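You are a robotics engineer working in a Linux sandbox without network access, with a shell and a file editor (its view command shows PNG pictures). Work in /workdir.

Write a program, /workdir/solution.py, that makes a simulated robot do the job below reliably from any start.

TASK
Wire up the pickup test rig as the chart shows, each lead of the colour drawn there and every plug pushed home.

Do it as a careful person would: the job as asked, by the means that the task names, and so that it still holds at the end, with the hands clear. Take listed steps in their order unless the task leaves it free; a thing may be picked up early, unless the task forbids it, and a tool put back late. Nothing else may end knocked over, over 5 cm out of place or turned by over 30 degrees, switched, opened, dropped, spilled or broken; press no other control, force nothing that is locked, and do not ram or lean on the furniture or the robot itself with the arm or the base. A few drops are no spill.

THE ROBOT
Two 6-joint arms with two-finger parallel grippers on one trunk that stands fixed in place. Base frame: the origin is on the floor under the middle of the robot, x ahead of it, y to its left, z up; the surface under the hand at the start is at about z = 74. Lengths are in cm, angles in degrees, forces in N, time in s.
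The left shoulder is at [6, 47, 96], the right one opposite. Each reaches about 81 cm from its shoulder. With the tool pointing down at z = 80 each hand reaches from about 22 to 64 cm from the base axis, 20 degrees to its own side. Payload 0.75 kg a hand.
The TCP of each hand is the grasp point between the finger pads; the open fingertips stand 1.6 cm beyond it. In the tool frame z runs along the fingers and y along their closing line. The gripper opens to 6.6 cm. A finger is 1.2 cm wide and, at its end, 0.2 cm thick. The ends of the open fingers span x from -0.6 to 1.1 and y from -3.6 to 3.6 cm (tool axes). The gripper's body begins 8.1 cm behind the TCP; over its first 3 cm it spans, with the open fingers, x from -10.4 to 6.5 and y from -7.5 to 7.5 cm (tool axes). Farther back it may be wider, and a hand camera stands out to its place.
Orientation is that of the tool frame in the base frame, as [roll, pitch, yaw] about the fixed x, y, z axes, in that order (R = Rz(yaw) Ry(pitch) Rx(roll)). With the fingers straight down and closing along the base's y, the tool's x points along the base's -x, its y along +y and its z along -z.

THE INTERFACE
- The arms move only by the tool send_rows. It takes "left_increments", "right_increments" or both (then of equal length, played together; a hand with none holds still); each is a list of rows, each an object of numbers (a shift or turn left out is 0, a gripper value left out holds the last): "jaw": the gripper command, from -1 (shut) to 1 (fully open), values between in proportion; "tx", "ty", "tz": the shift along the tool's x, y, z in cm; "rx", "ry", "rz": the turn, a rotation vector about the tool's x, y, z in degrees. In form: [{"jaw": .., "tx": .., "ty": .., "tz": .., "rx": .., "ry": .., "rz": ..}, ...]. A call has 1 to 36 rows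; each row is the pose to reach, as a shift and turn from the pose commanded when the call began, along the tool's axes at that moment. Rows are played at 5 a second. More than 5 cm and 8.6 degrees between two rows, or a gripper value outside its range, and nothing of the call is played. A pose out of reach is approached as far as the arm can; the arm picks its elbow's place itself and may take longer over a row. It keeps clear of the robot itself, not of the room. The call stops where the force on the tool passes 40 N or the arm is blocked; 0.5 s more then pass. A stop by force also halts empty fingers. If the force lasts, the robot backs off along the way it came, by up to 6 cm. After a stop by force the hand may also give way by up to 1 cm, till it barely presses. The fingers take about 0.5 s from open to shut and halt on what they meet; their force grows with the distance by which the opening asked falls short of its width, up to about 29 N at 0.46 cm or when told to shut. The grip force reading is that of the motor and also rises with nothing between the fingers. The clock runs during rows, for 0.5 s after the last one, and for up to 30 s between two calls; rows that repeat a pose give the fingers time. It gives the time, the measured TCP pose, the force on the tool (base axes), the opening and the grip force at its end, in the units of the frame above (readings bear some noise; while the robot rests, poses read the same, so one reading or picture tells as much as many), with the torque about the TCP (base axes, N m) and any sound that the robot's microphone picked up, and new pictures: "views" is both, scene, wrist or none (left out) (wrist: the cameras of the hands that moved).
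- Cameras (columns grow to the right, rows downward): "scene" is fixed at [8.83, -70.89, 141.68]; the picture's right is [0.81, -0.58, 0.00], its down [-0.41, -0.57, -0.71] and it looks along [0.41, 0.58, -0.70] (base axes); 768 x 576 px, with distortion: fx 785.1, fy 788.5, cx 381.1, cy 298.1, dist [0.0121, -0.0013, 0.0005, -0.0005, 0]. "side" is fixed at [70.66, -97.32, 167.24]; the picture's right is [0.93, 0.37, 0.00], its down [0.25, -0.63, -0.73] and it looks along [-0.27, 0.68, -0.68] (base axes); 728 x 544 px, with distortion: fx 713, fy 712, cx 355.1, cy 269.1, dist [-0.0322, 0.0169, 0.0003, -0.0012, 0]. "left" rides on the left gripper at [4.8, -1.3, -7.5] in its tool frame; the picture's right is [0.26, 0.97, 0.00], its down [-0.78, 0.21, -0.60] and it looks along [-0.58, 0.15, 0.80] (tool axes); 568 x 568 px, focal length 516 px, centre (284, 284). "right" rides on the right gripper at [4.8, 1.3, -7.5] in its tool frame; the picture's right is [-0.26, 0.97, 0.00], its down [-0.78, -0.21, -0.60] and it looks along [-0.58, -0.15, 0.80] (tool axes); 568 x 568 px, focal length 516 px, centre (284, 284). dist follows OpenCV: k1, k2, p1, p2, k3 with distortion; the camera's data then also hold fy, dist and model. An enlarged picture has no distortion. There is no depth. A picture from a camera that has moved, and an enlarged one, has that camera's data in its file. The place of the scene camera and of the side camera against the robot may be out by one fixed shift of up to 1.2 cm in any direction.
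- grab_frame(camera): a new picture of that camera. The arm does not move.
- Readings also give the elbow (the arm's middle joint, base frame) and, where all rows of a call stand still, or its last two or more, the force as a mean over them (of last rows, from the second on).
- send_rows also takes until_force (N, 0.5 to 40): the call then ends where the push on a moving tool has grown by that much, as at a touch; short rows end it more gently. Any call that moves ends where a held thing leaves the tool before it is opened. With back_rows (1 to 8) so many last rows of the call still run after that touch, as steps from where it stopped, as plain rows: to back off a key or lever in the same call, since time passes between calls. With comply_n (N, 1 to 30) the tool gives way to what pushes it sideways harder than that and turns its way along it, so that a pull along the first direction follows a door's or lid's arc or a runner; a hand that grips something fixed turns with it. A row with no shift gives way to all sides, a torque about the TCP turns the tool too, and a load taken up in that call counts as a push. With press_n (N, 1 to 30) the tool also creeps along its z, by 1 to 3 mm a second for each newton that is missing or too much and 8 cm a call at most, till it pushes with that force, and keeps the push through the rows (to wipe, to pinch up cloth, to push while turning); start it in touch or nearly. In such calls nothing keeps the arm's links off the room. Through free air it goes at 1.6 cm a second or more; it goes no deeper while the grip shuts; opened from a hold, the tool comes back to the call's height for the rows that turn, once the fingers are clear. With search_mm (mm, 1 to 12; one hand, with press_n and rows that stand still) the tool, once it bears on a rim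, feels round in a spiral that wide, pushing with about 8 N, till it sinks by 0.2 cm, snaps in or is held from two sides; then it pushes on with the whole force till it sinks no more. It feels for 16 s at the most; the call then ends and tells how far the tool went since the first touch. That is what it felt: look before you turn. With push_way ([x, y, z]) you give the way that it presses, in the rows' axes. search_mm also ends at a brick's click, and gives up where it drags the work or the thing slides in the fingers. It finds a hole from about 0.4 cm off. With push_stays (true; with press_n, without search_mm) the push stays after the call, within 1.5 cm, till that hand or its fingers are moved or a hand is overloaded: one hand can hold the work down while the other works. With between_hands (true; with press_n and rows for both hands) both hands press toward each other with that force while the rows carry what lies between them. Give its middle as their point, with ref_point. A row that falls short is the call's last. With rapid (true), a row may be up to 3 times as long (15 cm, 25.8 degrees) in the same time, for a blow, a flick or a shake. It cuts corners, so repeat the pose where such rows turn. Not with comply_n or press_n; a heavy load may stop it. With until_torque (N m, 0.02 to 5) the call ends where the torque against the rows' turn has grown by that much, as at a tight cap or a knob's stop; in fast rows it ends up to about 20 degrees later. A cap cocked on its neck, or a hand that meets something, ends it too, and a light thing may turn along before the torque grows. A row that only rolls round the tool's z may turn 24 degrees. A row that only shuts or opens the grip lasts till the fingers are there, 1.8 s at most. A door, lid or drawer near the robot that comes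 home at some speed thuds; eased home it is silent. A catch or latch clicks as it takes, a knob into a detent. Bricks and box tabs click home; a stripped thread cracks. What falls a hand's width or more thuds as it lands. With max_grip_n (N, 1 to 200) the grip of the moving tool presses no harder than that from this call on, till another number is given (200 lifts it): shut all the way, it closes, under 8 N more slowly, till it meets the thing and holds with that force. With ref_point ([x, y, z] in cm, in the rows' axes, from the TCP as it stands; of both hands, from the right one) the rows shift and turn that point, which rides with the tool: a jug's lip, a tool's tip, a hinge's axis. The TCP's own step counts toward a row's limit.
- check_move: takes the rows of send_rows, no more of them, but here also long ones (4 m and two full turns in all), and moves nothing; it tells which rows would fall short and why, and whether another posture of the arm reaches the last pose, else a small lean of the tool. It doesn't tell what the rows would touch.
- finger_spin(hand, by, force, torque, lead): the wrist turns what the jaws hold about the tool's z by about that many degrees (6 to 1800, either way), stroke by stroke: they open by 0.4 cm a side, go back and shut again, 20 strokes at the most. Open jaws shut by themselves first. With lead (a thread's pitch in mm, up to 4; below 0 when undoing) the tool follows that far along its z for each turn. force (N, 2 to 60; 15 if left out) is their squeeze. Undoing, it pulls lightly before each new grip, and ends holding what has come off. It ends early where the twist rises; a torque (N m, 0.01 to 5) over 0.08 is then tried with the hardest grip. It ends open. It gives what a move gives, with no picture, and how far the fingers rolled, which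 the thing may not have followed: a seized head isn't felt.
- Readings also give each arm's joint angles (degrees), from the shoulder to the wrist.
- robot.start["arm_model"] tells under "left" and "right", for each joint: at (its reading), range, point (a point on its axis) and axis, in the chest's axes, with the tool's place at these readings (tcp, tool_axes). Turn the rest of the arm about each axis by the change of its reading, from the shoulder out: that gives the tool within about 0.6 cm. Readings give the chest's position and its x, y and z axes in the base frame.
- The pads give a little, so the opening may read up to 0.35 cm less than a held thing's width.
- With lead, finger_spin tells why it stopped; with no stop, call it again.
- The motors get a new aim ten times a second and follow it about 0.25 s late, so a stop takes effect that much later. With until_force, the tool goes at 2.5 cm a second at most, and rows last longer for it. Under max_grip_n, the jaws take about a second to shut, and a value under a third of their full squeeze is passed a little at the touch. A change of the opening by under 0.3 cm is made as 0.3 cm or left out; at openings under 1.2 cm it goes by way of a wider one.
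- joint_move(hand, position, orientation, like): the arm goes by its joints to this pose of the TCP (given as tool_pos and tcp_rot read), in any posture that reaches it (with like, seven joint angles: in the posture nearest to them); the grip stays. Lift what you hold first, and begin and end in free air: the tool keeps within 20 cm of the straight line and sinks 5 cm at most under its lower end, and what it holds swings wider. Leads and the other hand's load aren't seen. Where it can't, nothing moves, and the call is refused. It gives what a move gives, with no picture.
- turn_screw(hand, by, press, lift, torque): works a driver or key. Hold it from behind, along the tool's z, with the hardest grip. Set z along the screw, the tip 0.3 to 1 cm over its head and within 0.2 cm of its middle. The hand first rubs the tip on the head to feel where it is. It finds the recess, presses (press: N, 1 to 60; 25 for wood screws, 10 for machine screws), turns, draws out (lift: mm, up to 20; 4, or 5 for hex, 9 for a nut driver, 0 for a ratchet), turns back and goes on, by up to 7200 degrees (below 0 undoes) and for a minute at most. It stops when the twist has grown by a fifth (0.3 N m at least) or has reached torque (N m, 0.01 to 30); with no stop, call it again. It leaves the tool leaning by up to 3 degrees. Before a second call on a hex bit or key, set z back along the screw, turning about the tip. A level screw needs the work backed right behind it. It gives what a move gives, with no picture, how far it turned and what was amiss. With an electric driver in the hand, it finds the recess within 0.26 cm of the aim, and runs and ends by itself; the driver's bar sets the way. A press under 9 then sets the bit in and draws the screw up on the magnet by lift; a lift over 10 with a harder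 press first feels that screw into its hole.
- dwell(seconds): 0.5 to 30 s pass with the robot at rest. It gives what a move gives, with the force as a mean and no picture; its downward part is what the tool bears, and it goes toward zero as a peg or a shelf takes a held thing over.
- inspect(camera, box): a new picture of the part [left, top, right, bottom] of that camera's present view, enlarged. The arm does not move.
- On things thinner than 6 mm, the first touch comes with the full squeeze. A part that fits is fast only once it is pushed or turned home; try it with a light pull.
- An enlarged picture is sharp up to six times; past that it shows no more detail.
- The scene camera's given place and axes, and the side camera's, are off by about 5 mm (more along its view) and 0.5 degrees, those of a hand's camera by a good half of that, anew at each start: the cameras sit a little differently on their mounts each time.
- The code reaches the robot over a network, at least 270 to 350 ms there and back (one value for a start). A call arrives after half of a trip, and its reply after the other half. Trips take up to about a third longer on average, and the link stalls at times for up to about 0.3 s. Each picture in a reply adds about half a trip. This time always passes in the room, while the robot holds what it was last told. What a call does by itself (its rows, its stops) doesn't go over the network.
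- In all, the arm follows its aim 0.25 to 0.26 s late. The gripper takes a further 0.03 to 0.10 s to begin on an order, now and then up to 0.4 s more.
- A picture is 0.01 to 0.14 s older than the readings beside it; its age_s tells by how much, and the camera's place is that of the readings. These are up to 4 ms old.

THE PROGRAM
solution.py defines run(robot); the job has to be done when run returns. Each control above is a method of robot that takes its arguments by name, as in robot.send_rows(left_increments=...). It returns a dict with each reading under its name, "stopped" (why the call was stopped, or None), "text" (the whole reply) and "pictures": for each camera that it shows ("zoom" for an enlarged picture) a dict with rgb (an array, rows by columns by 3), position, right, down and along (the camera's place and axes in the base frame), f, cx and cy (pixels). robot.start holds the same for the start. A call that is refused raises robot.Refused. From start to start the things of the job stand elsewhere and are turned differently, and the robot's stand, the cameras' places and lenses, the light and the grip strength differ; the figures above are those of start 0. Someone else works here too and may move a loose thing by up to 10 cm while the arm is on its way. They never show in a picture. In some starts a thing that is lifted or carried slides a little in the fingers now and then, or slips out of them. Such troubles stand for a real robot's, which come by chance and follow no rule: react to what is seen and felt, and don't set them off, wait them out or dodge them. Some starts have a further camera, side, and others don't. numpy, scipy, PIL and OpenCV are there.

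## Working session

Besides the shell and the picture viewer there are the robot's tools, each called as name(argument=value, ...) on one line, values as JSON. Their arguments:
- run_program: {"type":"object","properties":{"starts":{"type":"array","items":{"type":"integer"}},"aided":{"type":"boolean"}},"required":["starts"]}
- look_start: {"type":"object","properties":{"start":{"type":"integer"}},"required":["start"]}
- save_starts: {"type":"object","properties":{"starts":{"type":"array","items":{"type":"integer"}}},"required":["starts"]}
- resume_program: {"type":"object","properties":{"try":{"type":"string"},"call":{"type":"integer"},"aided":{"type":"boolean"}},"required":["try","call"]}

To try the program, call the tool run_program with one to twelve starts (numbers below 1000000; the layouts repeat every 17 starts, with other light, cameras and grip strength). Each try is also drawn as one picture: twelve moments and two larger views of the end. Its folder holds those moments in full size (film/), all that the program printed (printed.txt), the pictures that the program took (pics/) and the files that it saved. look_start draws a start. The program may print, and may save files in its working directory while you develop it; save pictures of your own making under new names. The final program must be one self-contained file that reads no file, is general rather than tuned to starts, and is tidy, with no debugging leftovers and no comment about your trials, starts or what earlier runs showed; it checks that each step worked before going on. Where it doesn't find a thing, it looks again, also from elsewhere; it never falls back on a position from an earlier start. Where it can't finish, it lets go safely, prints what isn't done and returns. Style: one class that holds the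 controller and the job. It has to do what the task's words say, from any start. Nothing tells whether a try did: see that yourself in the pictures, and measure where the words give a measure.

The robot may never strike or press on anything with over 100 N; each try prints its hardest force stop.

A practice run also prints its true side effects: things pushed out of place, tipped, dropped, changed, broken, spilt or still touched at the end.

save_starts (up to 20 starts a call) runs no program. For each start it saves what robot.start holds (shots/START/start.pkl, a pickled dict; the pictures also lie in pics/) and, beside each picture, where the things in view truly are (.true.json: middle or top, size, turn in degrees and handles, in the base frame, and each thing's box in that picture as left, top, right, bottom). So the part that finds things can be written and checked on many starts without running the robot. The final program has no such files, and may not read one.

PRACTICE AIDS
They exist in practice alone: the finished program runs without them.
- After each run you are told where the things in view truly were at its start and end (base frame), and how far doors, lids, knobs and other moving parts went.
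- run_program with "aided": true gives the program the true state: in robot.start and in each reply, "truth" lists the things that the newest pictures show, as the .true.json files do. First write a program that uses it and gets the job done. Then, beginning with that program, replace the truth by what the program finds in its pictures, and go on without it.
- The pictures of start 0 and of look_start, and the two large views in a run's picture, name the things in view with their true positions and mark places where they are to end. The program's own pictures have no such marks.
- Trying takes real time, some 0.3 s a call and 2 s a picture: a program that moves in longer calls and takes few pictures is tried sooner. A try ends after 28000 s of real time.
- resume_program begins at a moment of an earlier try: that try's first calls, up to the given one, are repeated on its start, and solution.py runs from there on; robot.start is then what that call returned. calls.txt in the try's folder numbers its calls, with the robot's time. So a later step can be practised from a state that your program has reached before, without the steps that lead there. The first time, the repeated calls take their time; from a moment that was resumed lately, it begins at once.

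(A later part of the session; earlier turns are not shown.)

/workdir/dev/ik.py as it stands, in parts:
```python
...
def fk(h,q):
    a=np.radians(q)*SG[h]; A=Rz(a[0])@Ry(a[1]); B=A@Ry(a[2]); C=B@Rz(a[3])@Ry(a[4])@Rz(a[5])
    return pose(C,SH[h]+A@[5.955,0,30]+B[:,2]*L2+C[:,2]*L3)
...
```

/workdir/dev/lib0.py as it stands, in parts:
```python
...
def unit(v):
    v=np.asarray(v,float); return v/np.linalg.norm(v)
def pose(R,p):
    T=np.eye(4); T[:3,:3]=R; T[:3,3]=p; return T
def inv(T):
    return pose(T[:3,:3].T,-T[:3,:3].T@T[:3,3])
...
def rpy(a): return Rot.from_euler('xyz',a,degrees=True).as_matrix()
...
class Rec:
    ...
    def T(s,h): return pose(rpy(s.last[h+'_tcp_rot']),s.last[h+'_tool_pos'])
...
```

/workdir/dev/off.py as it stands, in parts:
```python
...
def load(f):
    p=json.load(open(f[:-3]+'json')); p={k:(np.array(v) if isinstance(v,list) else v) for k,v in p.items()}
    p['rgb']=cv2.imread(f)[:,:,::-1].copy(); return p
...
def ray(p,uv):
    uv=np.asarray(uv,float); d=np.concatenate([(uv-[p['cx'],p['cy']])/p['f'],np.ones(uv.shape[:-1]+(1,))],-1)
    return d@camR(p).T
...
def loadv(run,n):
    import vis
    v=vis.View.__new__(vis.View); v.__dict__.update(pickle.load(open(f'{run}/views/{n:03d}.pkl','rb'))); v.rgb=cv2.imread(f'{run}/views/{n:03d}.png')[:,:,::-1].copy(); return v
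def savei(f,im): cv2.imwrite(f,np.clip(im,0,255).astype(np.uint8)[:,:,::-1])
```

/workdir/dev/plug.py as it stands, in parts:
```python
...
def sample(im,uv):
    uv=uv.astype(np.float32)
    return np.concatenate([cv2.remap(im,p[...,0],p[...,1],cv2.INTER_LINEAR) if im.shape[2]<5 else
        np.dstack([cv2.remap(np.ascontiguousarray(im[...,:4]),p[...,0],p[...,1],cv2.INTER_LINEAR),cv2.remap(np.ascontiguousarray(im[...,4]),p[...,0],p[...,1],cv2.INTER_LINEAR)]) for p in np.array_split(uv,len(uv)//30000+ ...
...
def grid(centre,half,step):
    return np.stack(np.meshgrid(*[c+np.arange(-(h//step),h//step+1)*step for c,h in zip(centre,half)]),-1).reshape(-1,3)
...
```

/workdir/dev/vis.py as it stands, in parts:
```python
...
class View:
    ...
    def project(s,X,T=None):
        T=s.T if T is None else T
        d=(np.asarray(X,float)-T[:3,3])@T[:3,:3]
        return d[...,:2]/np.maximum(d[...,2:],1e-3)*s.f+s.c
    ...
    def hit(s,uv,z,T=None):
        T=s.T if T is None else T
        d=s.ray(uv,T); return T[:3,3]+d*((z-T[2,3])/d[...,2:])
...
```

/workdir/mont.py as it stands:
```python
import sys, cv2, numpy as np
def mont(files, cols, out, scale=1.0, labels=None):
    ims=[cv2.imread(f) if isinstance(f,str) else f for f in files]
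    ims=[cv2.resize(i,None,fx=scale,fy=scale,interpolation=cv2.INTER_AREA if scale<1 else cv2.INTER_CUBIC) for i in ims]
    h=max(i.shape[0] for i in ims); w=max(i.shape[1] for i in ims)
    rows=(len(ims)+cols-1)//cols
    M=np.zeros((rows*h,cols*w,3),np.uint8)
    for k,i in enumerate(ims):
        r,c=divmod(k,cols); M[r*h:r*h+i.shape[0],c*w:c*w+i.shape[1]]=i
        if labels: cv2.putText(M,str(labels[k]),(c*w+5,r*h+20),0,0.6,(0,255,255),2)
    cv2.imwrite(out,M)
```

View /workdir/view/a.png

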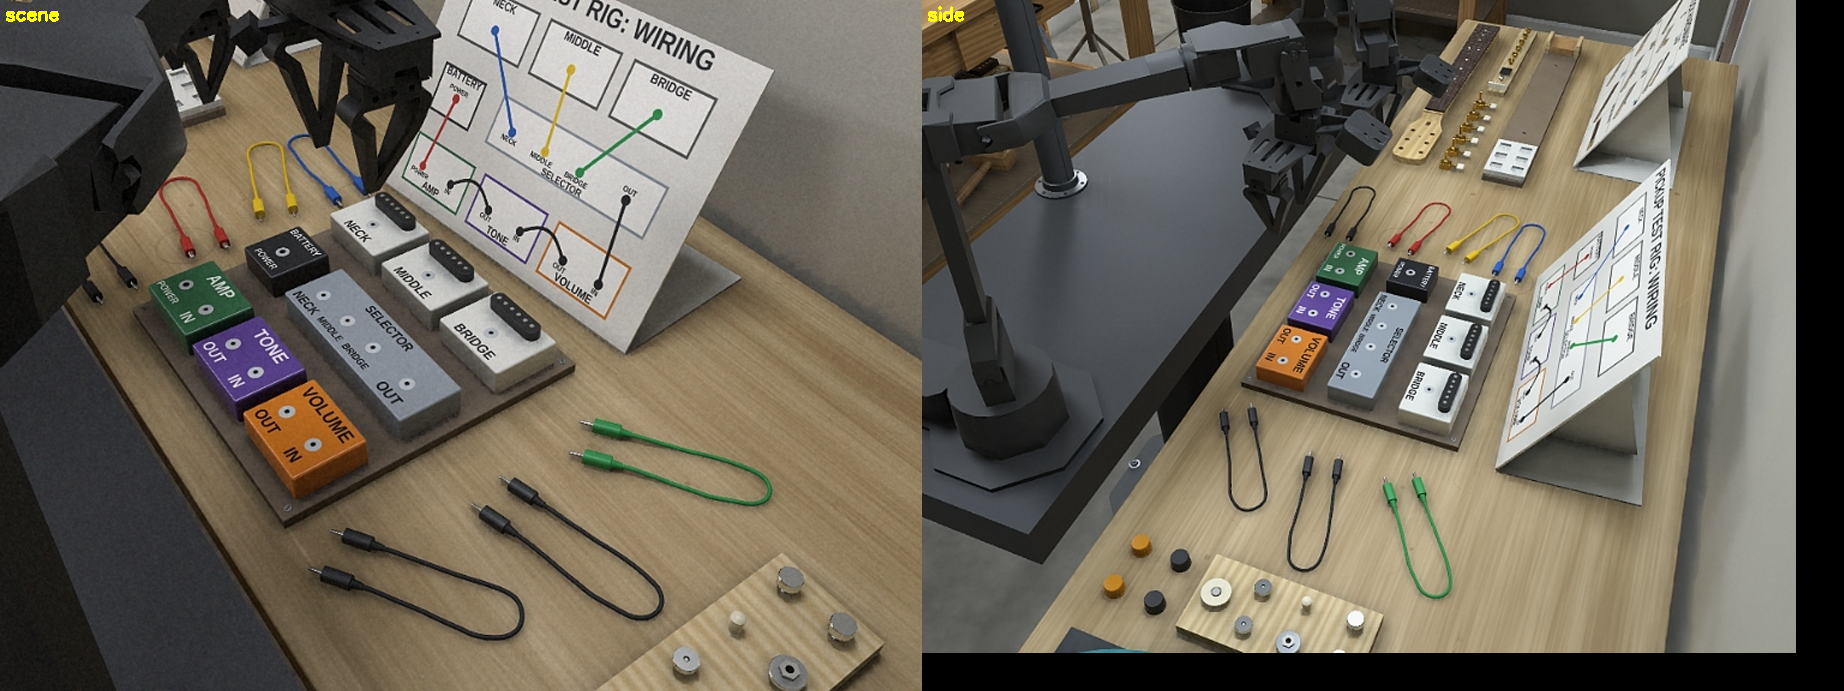

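```bash
cd /workdir/dev; cat > t4.py <<'E'
from off import *
from vis import *
s=pickle.load(open('../shots/0/start.pkl','rb'))
sc,sd=View(s['pictures']['scene']),View(s['pictures']['side'])
for z in (84,86,88,89,90,91,92):
    print(z,'side top',sd.hit([93,442],z)[:2],sd.hit([290,185],z)[:2],'bottom',sd.hit([102,469],z)[:2],'scene',sc.hit([58,254],z)[:2],sc.hit([254,574],z)[:2])
print('table edge',sd.hit([82,543],74),sd.hit([330,205],74))
im=cv2.resize(sd.rgb[150:544,0:340],None,fx=2.5,fy=2.5); im=(255*(im/255.)**.55).astype(np.uint8); savei('../view/a.png',im)
E
python3 t4.py
```

```text
84 side top [ 17.388 -59.301] [17.012  3.826] bottom [ 21.05 -62.31] scene [17.667  3.439] [ 17.327 -42.052]
86 side top [ 18.668 -60.215] [18.301  1.396] bottom [ 22.242 -63.151] scene [17.36   0.861] [ 17.033 -43.052]
88 side top [ 19.948 -61.128] [19.59  -1.034] bottom [ 23.434 -63.992] scene [17.054 -1.716] [ 16.738 -44.052]
89 side top [ 20.588 -61.585] [20.234 -2.249] bottom [ 24.03  -64.412] scene [16.901 -3.005] [ 16.591 -44.552]
90 side top [ 21.228 -62.042] [20.879 -3.465] bottom [ 24.626 -64.833] scene [16.747 -4.293] [ 16.443 -45.051]
91 side top [ 21.868 -62.499] [21.523 -4.68 ] bottom [ 25.222 -65.254] scene [16.594 -5.582] [ 16.296 -45.551]
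92 side top [ 22.508 -62.955] [22.168 -5.895] bottom [ 25.818 -65.674] scene [16.441 -6.87 ] [ 16.149 -46.051]
table edge [ 19.478 -68.573  74.   ] [21.552 12.619 74.   ]
```

View /workdir/view/a.png

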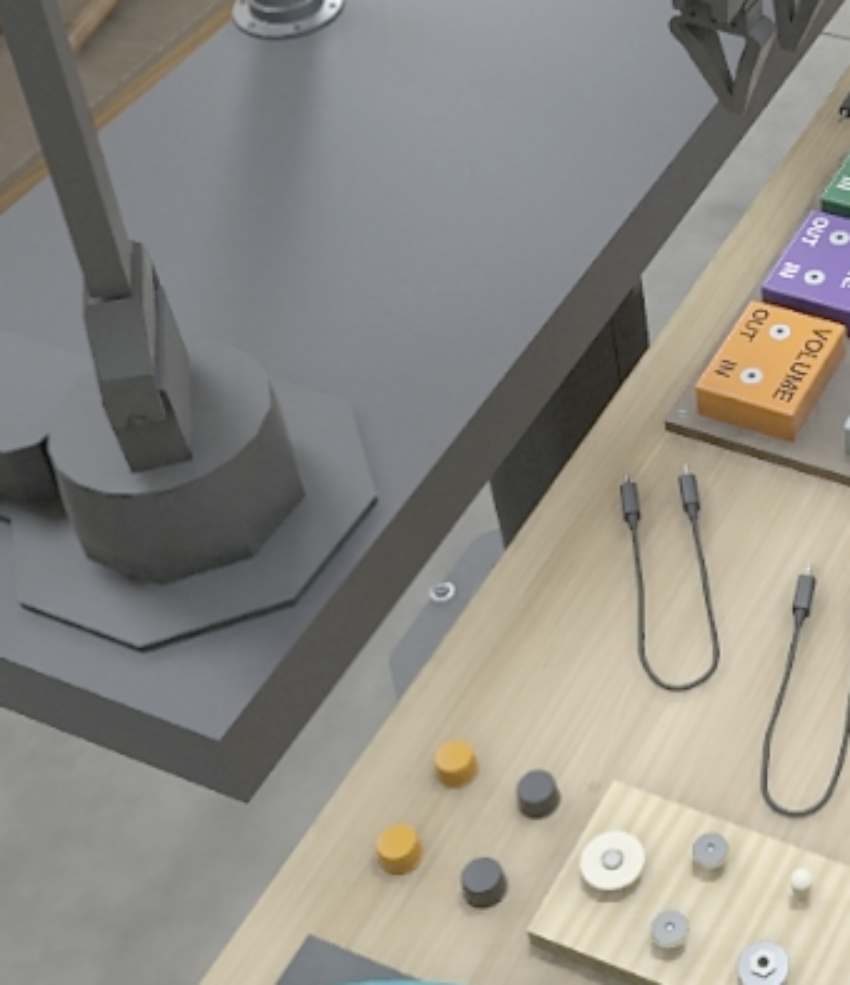

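```bash
cd /workdir; cat > crop.py <<'E'
import sys,cv2,numpy as np
# crop.py run list x0,y0,x1,y1 scale cols
run=sys.argv[1]; ns=[]
for a in sys.argv[2].split(','): ns+=list(range(int(a.split('-')[0]),int(a.split('-')[-1])+1))
x0,y0,x1,y1=map(int,sys.argv[3].split(',')); sc=float(sys.argv[4]); cols=int(sys.argv[5]); ims=[]
for n in ns:
    im=cv2.resize(cv2.imread(f'{run}/views/{n:03d}.png')[y0:y1,x0:x1],None,fx=sc,fy=sc,interpolation=cv2.INTER_CUBIC); im=(255*(im/255.)**.8).astype(np.uint8); cv2.putText(im,str(n),(4,20),0,.7,(0,255,255),2); ims.append(im)
while len(ims)%cols: ims.append(ims[0]*0)
cv2.imwrite('view/a.png',np.vstack([np.hstack(ims[i:i+cols]) for i in range(0,len(ims),cols)]))
E
python3 crop.py runs/026_start7 110-115 130,90,400,400 1.7 3
```

```text
(no output)
```

View /workdir/view/a.png

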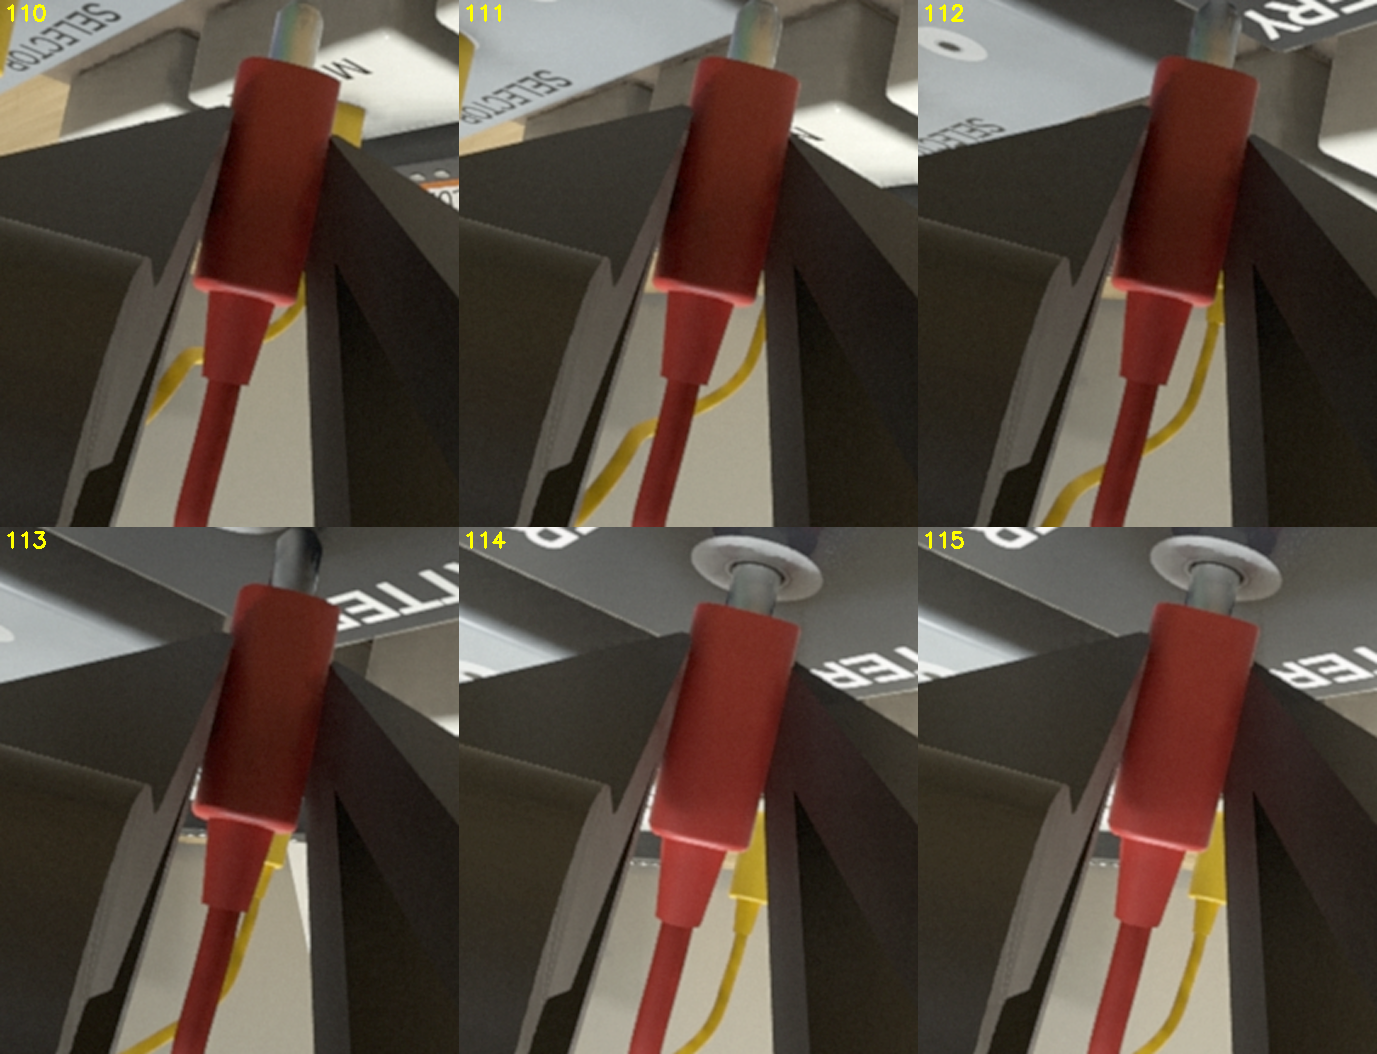

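```bash
cd /workdir; python3 crop.py runs/026_start7 57,79,87,72,50,94 120,60,440,420 1.4 3; cd dev; cat > t3.py <<'E'
from off import *
from job import *
import sys
log=pickle.load(open(sys.argv[1]+'/log.pkl','rb')); h=sys.argv[2]
for i in range(int(sys.argv[3]),int(sys.argv[4])+1):
    n,k,o=log[i]
    if n=='send_rows' and h+'_increments' in k: print(i,o[h+'_tool_pos'],o[h+'_tcp_rot'],o[h+'_contact_force'],o[h+'_ft_torque'],o[h+'_gripper_width'],len(k[h+'_increments']))
E
python3 t3.py ../runs/026_start7 right 181 188;  python3 t3.py ../runs/026_start7 left 117 124; python3 t3.py ../runs/026_start3 right 55 62
```

```text
182 [36.44, -16.44, 77.92] [-173.8, -41.1, 122.6] [-3.6, -2.8, 2.3] [-0.01, 0.06, 0.1] 2.99 3
184 [36.51, -16.4, 76.56] [-172.9, -41.1, 122.2] [-4.3, -2.4, 2.5] [-0.04, 0.09, 0.12] 2.99 2
185 [36.81, -16.48, 76.37] [-172.9, -41.1, 121.8] [-3.8, -2.7, 1.9] [-0.03, 0.03, 0.04] 2.99 2
186 [36.89, -16.49, 75.86] [-172.2, -41.8, 121.6] [-8.5, -6.5, 14.5] [0.07, -0.2, -0.05] 2.87 2
187 [37.22, -16.32, 75.81] [-172.6, -41.8, 121.4] [-0.9, -1.5, 10.8] [0.06, 0.01, 0.06] 1.1 3
188 [36.95, -16.29, 82.76] [179.1, -40.6, 126.9] [6.0, 2.9, -3.0] [0.05, -0.01, -0.03] 1.1 7
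118 [36.89, 37.45, 77.94] [-177.3, -38.7, -67.3] [-3.0, -0.2, 2.6] [0.03, 0.01, -0.02] 2.99 4
120 [36.92, 37.47, 76.44] [-179.6, -38.1, -65.6] [-2.4, 0.1, 3.2] [0.04, 0.04, 0.02] 2.99 2
121 [36.89, 37.54, 76.41] [-179.6, -38.1, -65.4] [1.7, 0.1, 1.9] [-0.07, 0.01, -0.08] 2.99 2
122 [36.88, 37.6, 75.24] [178.8, -37.6, -64.4] [-5.5, 0.5, 7.6] [0.02, -0.06, 0.0] 2.94 2
123 [36.99, 37.65, 75.22] [178.9, -37.6, -64.3] [-3.2, -0.4, 3.4] [0.0, 0.01, -0.03] 1.1 3
124 [37.04, 37.84, 83.37] [-167.1, -41.0, -72.8] [4.2, 0.9, -4.1] [-0.17, -0.02, -0.12] 1.1 7
56 [57.97, -13.33, 77.48] [179.0, -39.6, 69.8] [-5.6, -3.5, 2.9] [-0.01, 0.09, 0.13] 2.99 4
58 [58.12, -13.27, 75.97] [179.2, -39.1, 69.7] [-6.3, -3.2, 2.1] [0.03, -0.06, -0.06] 2.99 2
59 [57.96, -13.4, 75.74] [179.8, -38.7, 69.3] [6.1, 2.6, -3.3] [-0.05, -0.14, -0.08] 2.99 2
60 [58.33, -13.4, 75.32] [179.4, -38.9, 69.1] [-7.8, -3.6, 4.6] [-0.06, -0.08, -0.08] 2.97 2
61 [58.5, -13.48, 75.4] [179.3, -39.0, 69.1] [-4.5, -2.9, 4.9] [0.08, 0.09, 0.04] 1.1 3
62 [58.32, -13.44, 82.6] [175.2, -41.7, 71.9] [8.1, 2.5, -4.3] [0.04, 0.02, 0.0] 1.08 7
```

View /workdir/view/a.png

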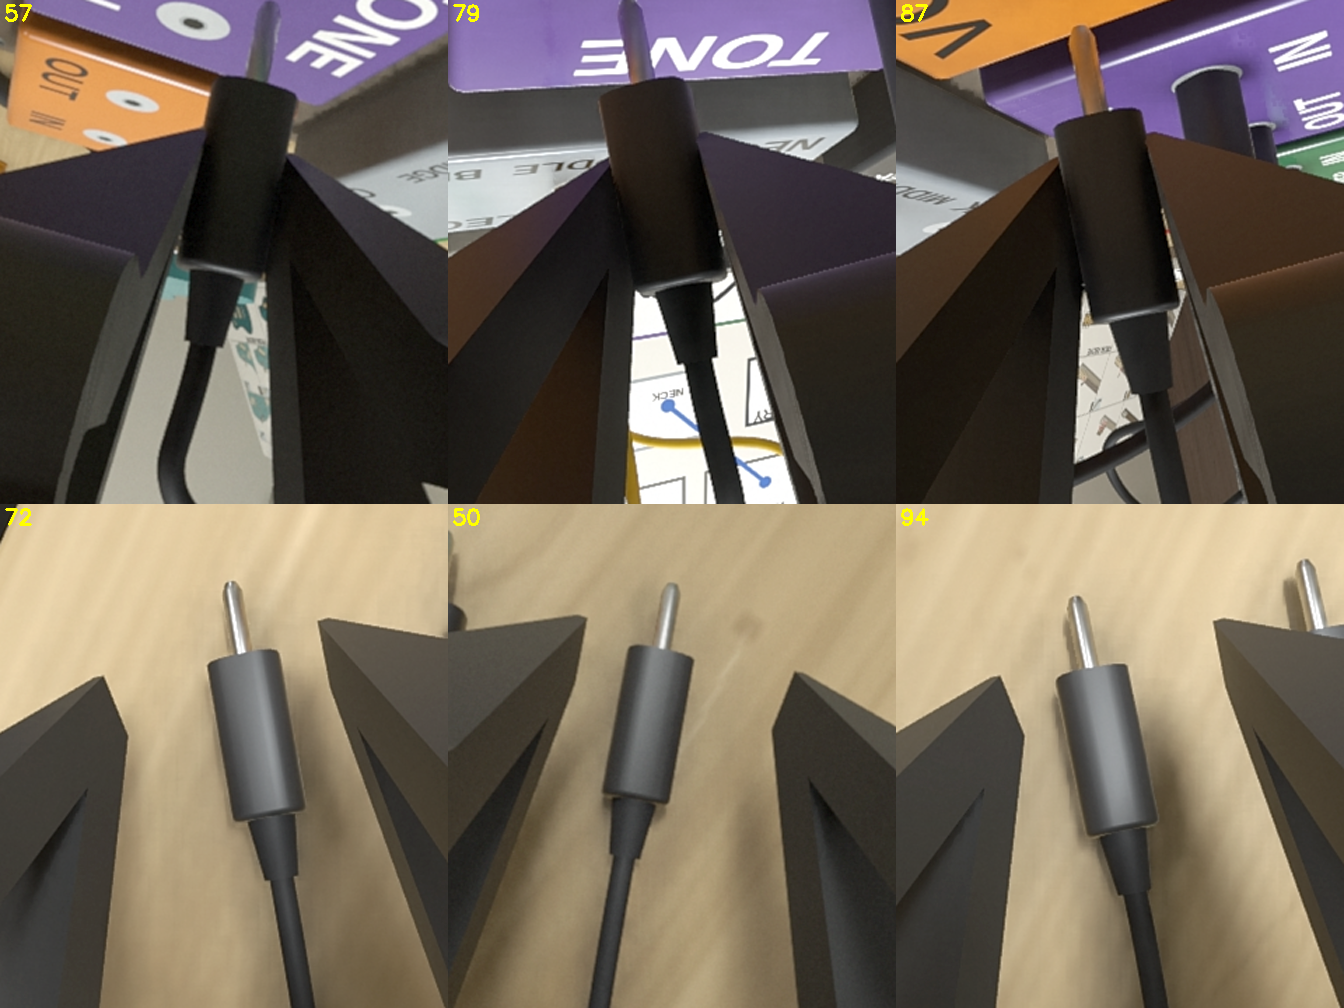

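```bash
cd /workdir/dev; cat > t5.py <<'E'
from off import *
from plug import *
ims=[]
for run in ('../runs/026_start7','../runs/026_start3'):
  for h in ('left','right'):
    vs=[loadv(run,n) for n in range(1,30)]; vs=[v for v in vs if v.h==h and v.w>6.5][:8]
    m=np.median([v.rgb for v in vs],0); print(h,len(vs),[v.w for v in vs], (inv(vs[0].tool)@vs[0].T)[:3,3])
    if h=='right': m=m[:,::-1]
    for x0,y0 in ((60,70),(410,170)):
        c=cv2.resize(m[y0:y0+100,x0:x0+100],None,fx=4,fy=4,interpolation=cv2.INTER_CUBIC); ims.append(255*(np.clip(c,0,255)/255)**.6)
savei('../view/a.png',np.vstack([np.hstack(ims[:4]),np.hstack(ims[4:])]))
E
python3 t5.py
```

```text
left 8 [6.6, 6.6, 6.6, 6.6, 6.6, 6.6, 6.6, 6.6] [ 4.909 -1.314 -7.524]
right 7 [6.6, 6.6, 6.6, 6.6, 6.6, 6.6, 6.6] [ 4.791  1.233 -7.341]
left 8 [6.6, 6.6, 6.6, 6.6, 6.6, 6.6, 6.6, 6.6] [ 4.783 -1.219 -7.518]
right 8 [6.6, 6.6, 6.6, 6.6, 6.6, 6.6, 6.6, 6.6] [ 4.867  1.315 -7.334]
```

View /workdir/view/a.png

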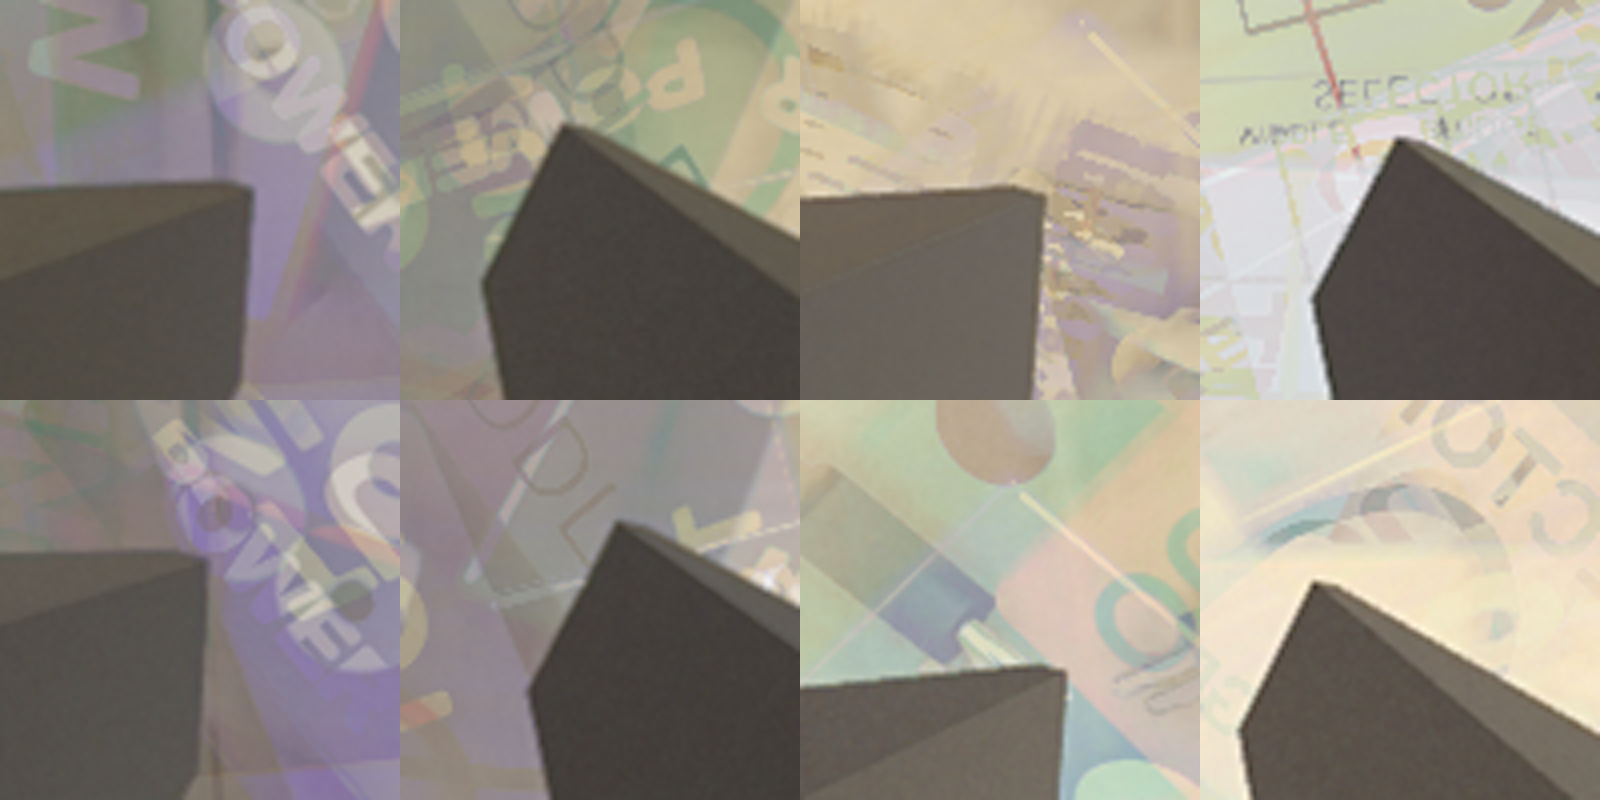

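```bash
cd /workdir/dev; cat > t6.py <<'E'
from off import *
from plug import *
v=loadv('../runs/026_start7',1); T=inv(fk('left',v.q))@v.raw; print(T)
def back(uv,ax,val):
    d=v.ray(np.array(uv,float),T); return T[:3,3]+d*(val-T[ax,3])/d[ax]
px=lambda x0,y0,c:(x0+(c[0]+.5)/4-.5,y0+(c[1]+.5)/4-.5)
for nm,uv,y in (('in1',px(60,70,(253,189)),-3.3),('low1',px(60,70,(243,380)),-3.3),('in2',px(410,170,(165,124)),3.3),('low2',px(410,170,(83,283)),3.3),('edge2',px(410,170,(104,400)),3.3)): print(nm,back(uv,1,y),back(uv,2,1.6))
for nm,uv in (('out1',px(60,70,(225,182))),('far1',px(60,70,(0,196))),('out2',px(410,170,(182,130))),('far2',px(410,170,(400,258)))): print(nm,[back(uv,2,z) for z in (1.6,.6,0)])
E
python3 t6.py
```

```text
Traceback (most recent call last):
  File "/workdir/dev/t6.py", line 3, in <module>
    v=loadv('../runs/026_start7',1); T=inv(fk('left',v.q))@v.raw; print(T)
                                           ^^
NameError: name 'fk' is not defined
```

```bash
cd /workdir/dev; sed -i 's/^from plug import \*/from plug import *\nfrom ik import */' t6.py; python3 t6.py
```

```text
[[ 0.258 -0.775 -0.577  4.909]
 [ 0.966  0.207  0.153 -1.314]
 [ 0.001 -0.597  0.802 -7.524]
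 [ 0.     0.     0.     1.   ]]
in1 [ 1.143 -3.3    1.685] [ 1.177 -3.282  1.6  ]
low1 [ 0.145 -3.3    1.803] [ 0.249 -3.257  1.6  ]
in2 [0.986 3.3   2.033] [1.163 3.091 1.6  ]
low2 [-0.014  3.3    2.038] [0.212 3.089 1.6  ]
edge2 [-0.209  3.3    1.2  ] [-0.443  3.512  1.6  ]
out1 [array([ 1.177, -3.404,  1.6  ]), array([ 1.586, -3.175,  0.6  ]), array([ 1.831, -3.038,  0.   ])]
far1 [array([ 0.854, -4.369,  1.6  ]), array([ 1.299, -4.034,  0.6  ]), array([ 1.565, -3.833,  0.   ])]
out2 [array([1.155, 3.187, 1.6  ]), array([1.566, 2.693, 0.6  ]), array([1.813, 2.397, 0.   ])]
far2 [array([0.772, 4.601, 1.6  ]), array([1.226, 3.952, 0.6  ]), array([1.498, 3.563, 0.   ])]
```

```bash
cd /workdir/dev; cat >> plug.py <<'E'
FINGER=np.array([(.1,0,1.8),(1.1,0,1.8),(1.1,.12,1.8),(1.3,.85,.8)])
def finger_shift(views):
    """where the open fingertips are seen, from where the camera's place would put them (tool axes)"""
    v=views[0]; T=inv(v.tool)@v.T; im=np.median([np.log(cv2.GaussianBlur(u.rgb.astype(np.float32),(0,0),.8)+4) for u in views],0)
    P,N=[],[]
    for sg in (-1,1):
        K=FINGER*[1,sg,1]+[0,sg*v.w/2,0]; uv=v.project(K,T)
        for i,j in ((0,1),(2,3)):
            n=unit((uv[j]-uv[i])[::-1]*[1,-1]); n*=np.sign(n@(uv[i]-uv.mean(0)))
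            for f in np.linspace(.08,.92,8): P.append(K[i]+f*(K[j]-K[i])); N.append(n)
    def score(D,band):
        uv=v.project(D[:,None]+P,T); d=(sample(im,uv+band*np.array(N))-sample(im,uv-band*np.array(N))).mean(2).clip(0)
        return np.log((d/(d+.5)).reshape(len(D),4,-1).mean(2)+.05).mean(1)
    D=grid((0,0,0),(.9,.7,1.1),.06); D=D[score(D,4).argmax()]
    for step in (.03,.01):
        D=grid(D,[step*7.1]*3,step); sc=score(D,1.3); D=D[sc.argmax()]
    return D,np.exp(sc.max())
E
cat > t7.py <<'E'
from off import *
from plug import *
from ik import *
import time
out=[]
for n in range(17):
    s=pickle.load(open(f'../shots/{n}/start.pkl','rb')); r=[]
    for h in ('left','right'):
        v=View(s['pictures'][h]); v.tool=pose(rpy(s[h+'_tcp_rot']),s[h+'_tool_pos']); v.w=6.6; m=(inv(v.tool)@v.T)[:3,3]
        D,sc=finger_shift([v]); r+=[*D,sc,*(m-[4.8,-1.3 if h=='left' else 1.3,-7.5])]
    print(n,np.array(r).round(2)); out.append(r)
print(np.median(out,0),np.std(out,0))
for run in ('../runs/026_start7','../runs/026_start3','../runs/026_start0'):
  st=pickle.load(open(run+'/before_pM.pkl','rb'))
  for h in ('left','right'):
    vs=[loadv(run,n) for n in range(1,30)]; vs=[v for v in vs if v.h==h and v.w>6.5][:8]
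    for v in vs: v.tool=fk(h,v.q); v.T=v.raw
    t=time.process_time(); D,sc=finger_shift(vs); print(run,h,D,sc,'cal',-st['mount'][h][:3,:3]@st['cal'][h][9:12],time.process_time()-t)
E
python3 t7.py
```

```text
0 [-0.03  0.26 -0.72  0.57  0.11 -0.02 -0.04 -0.38  0.37 -0.48  0.57 -0.04  0.04  0.18]
1 [ 0.29 -0.03 -0.72  0.61  0.08  0.09 -0.05  0.03 -0.31 -0.39  0.65 -0.02 -0.08  0.16]
2 [-0.29 -0.05 -0.64  0.59  0.16 -0.   -0.07 -0.5   0.23  0.27  0.47 -0.06  0.01  0.18]
3 [ 0.07 -0.04 -0.47  0.59 -0.07  0.06 -0.02 -0.64 -0.04  0.64  0.65  0.08 -0.05  0.17]
4 [-0.09 -0.11 -0.22  0.65  0.11  0.12 -0.05 -0.18  0.03  0.03  0.67 -0.05 -0.1   0.17]
5 [-0.37  0.12 -0.1   0.63 -0.    0.1  -0.03 -0.24 -0.11  0.5   0.65  0.08 -0.07  0.2 ]
6 [-0.29  0.04  0.08  0.66 -0.04 -0.06 -0.02 -0.17 -0.07  0.33  0.5   0.03  0.05  0.13]
7 [-0.08 -0.03  0.18  0.6   0.12  0.01 -0.01 -0.14 -0.04  0.01  0.59 -0.02 -0.04  0.15]
8 [-0.35 -0.06 -0.58  0.65 -0.    0.12 -0.07 -0.12 -0.12  0.    0.55  0.04 -0.14  0.18]
9 [-0.15 -0.32 -0.92  0.6   0.04 -0.09 -0.05 -0.47  0.29 -0.29  0.64  0.01  0.08  0.15]
10 [-0.63 -0.02 -0.02  0.67  0.11  0.01 -0.03 -0.34 -0.11  0.13  0.6  -0.03 -0.01  0.11]
11 [-0.66  0.17 -0.38  0.59 -0.07  0.06 -0.03 -0.43  0.13 -0.54  0.6   0.1  -0.05  0.14]
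12 [ 0.31  0.03 -0.22  0.58  0.15 -0.05  0.01 -0.34  0.1  -0.1   0.64 -0.04  0.    0.14]
13 [-0.45 -0.27 -0.55  0.65  0.12 -0.06 -0.07 -0.06 -0.3  -0.23  0.62 -0.08  0.03  0.17]
14 [-0.27 -0.09  0.32  0.68  0.06 -0.07 -0.03  0.15 -0.33 -0.27  0.67 -0.01  0.05  0.12]
15 [-1.07  0.01  0.05  0.6  -0.09 -0.04 -0.06 -0.39  0.14 -0.1   0.5   0.09  0.03  0.15]
16 [-0.2   0.03 -0.48  0.54 -0.08  0.1  -0.06 -0.33 -0.43 -0.18  0.54  0.09 -0.05  0.19]
[-0.27  -0.03  -0.38   0.601  0.064  0.005 -0.041 -0.33  -0.04  -0.1    0.598 -0.008 -0.008  0.158] [0.332 0.136 0.349 0.038 0.085 0.071 0.022 0.198 0.221 0.323 0.062 0.056 0.059 0.023]
../runs/026_start7 left [-0.1  -0.05  0.15] 0.5880279 cal [ 0.088 -0.023  0.5  ] 0.2980120780000002
../runs/026_start7 right [-0.12 -0.06  0.01] 0.62931114 cal [ 0.275 -0.001 -0.241] 0.257291135
../runs/026_start3 left [ 0.12 -0.02 -0.45] 0.5105327 cal [ 0.384 -0.16  -0.261] 0.2811936079999997
../runs/026_start3 right [-0.66  0.03  0.63] 0.64113414 cal [-0.404 -0.004  0.529] 0.2882170440000005
../runs/026_start0 left [-0.12  0.17 -0.76] 0.57835716 cal [ 0.174  0.288 -0.467] 0.2823462250000013
../runs/026_start0 right [-0.41  0.28 -0.48] 0.5629881 cal [ 0.005  0.279 -0.421] 0.2854664259999993
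```

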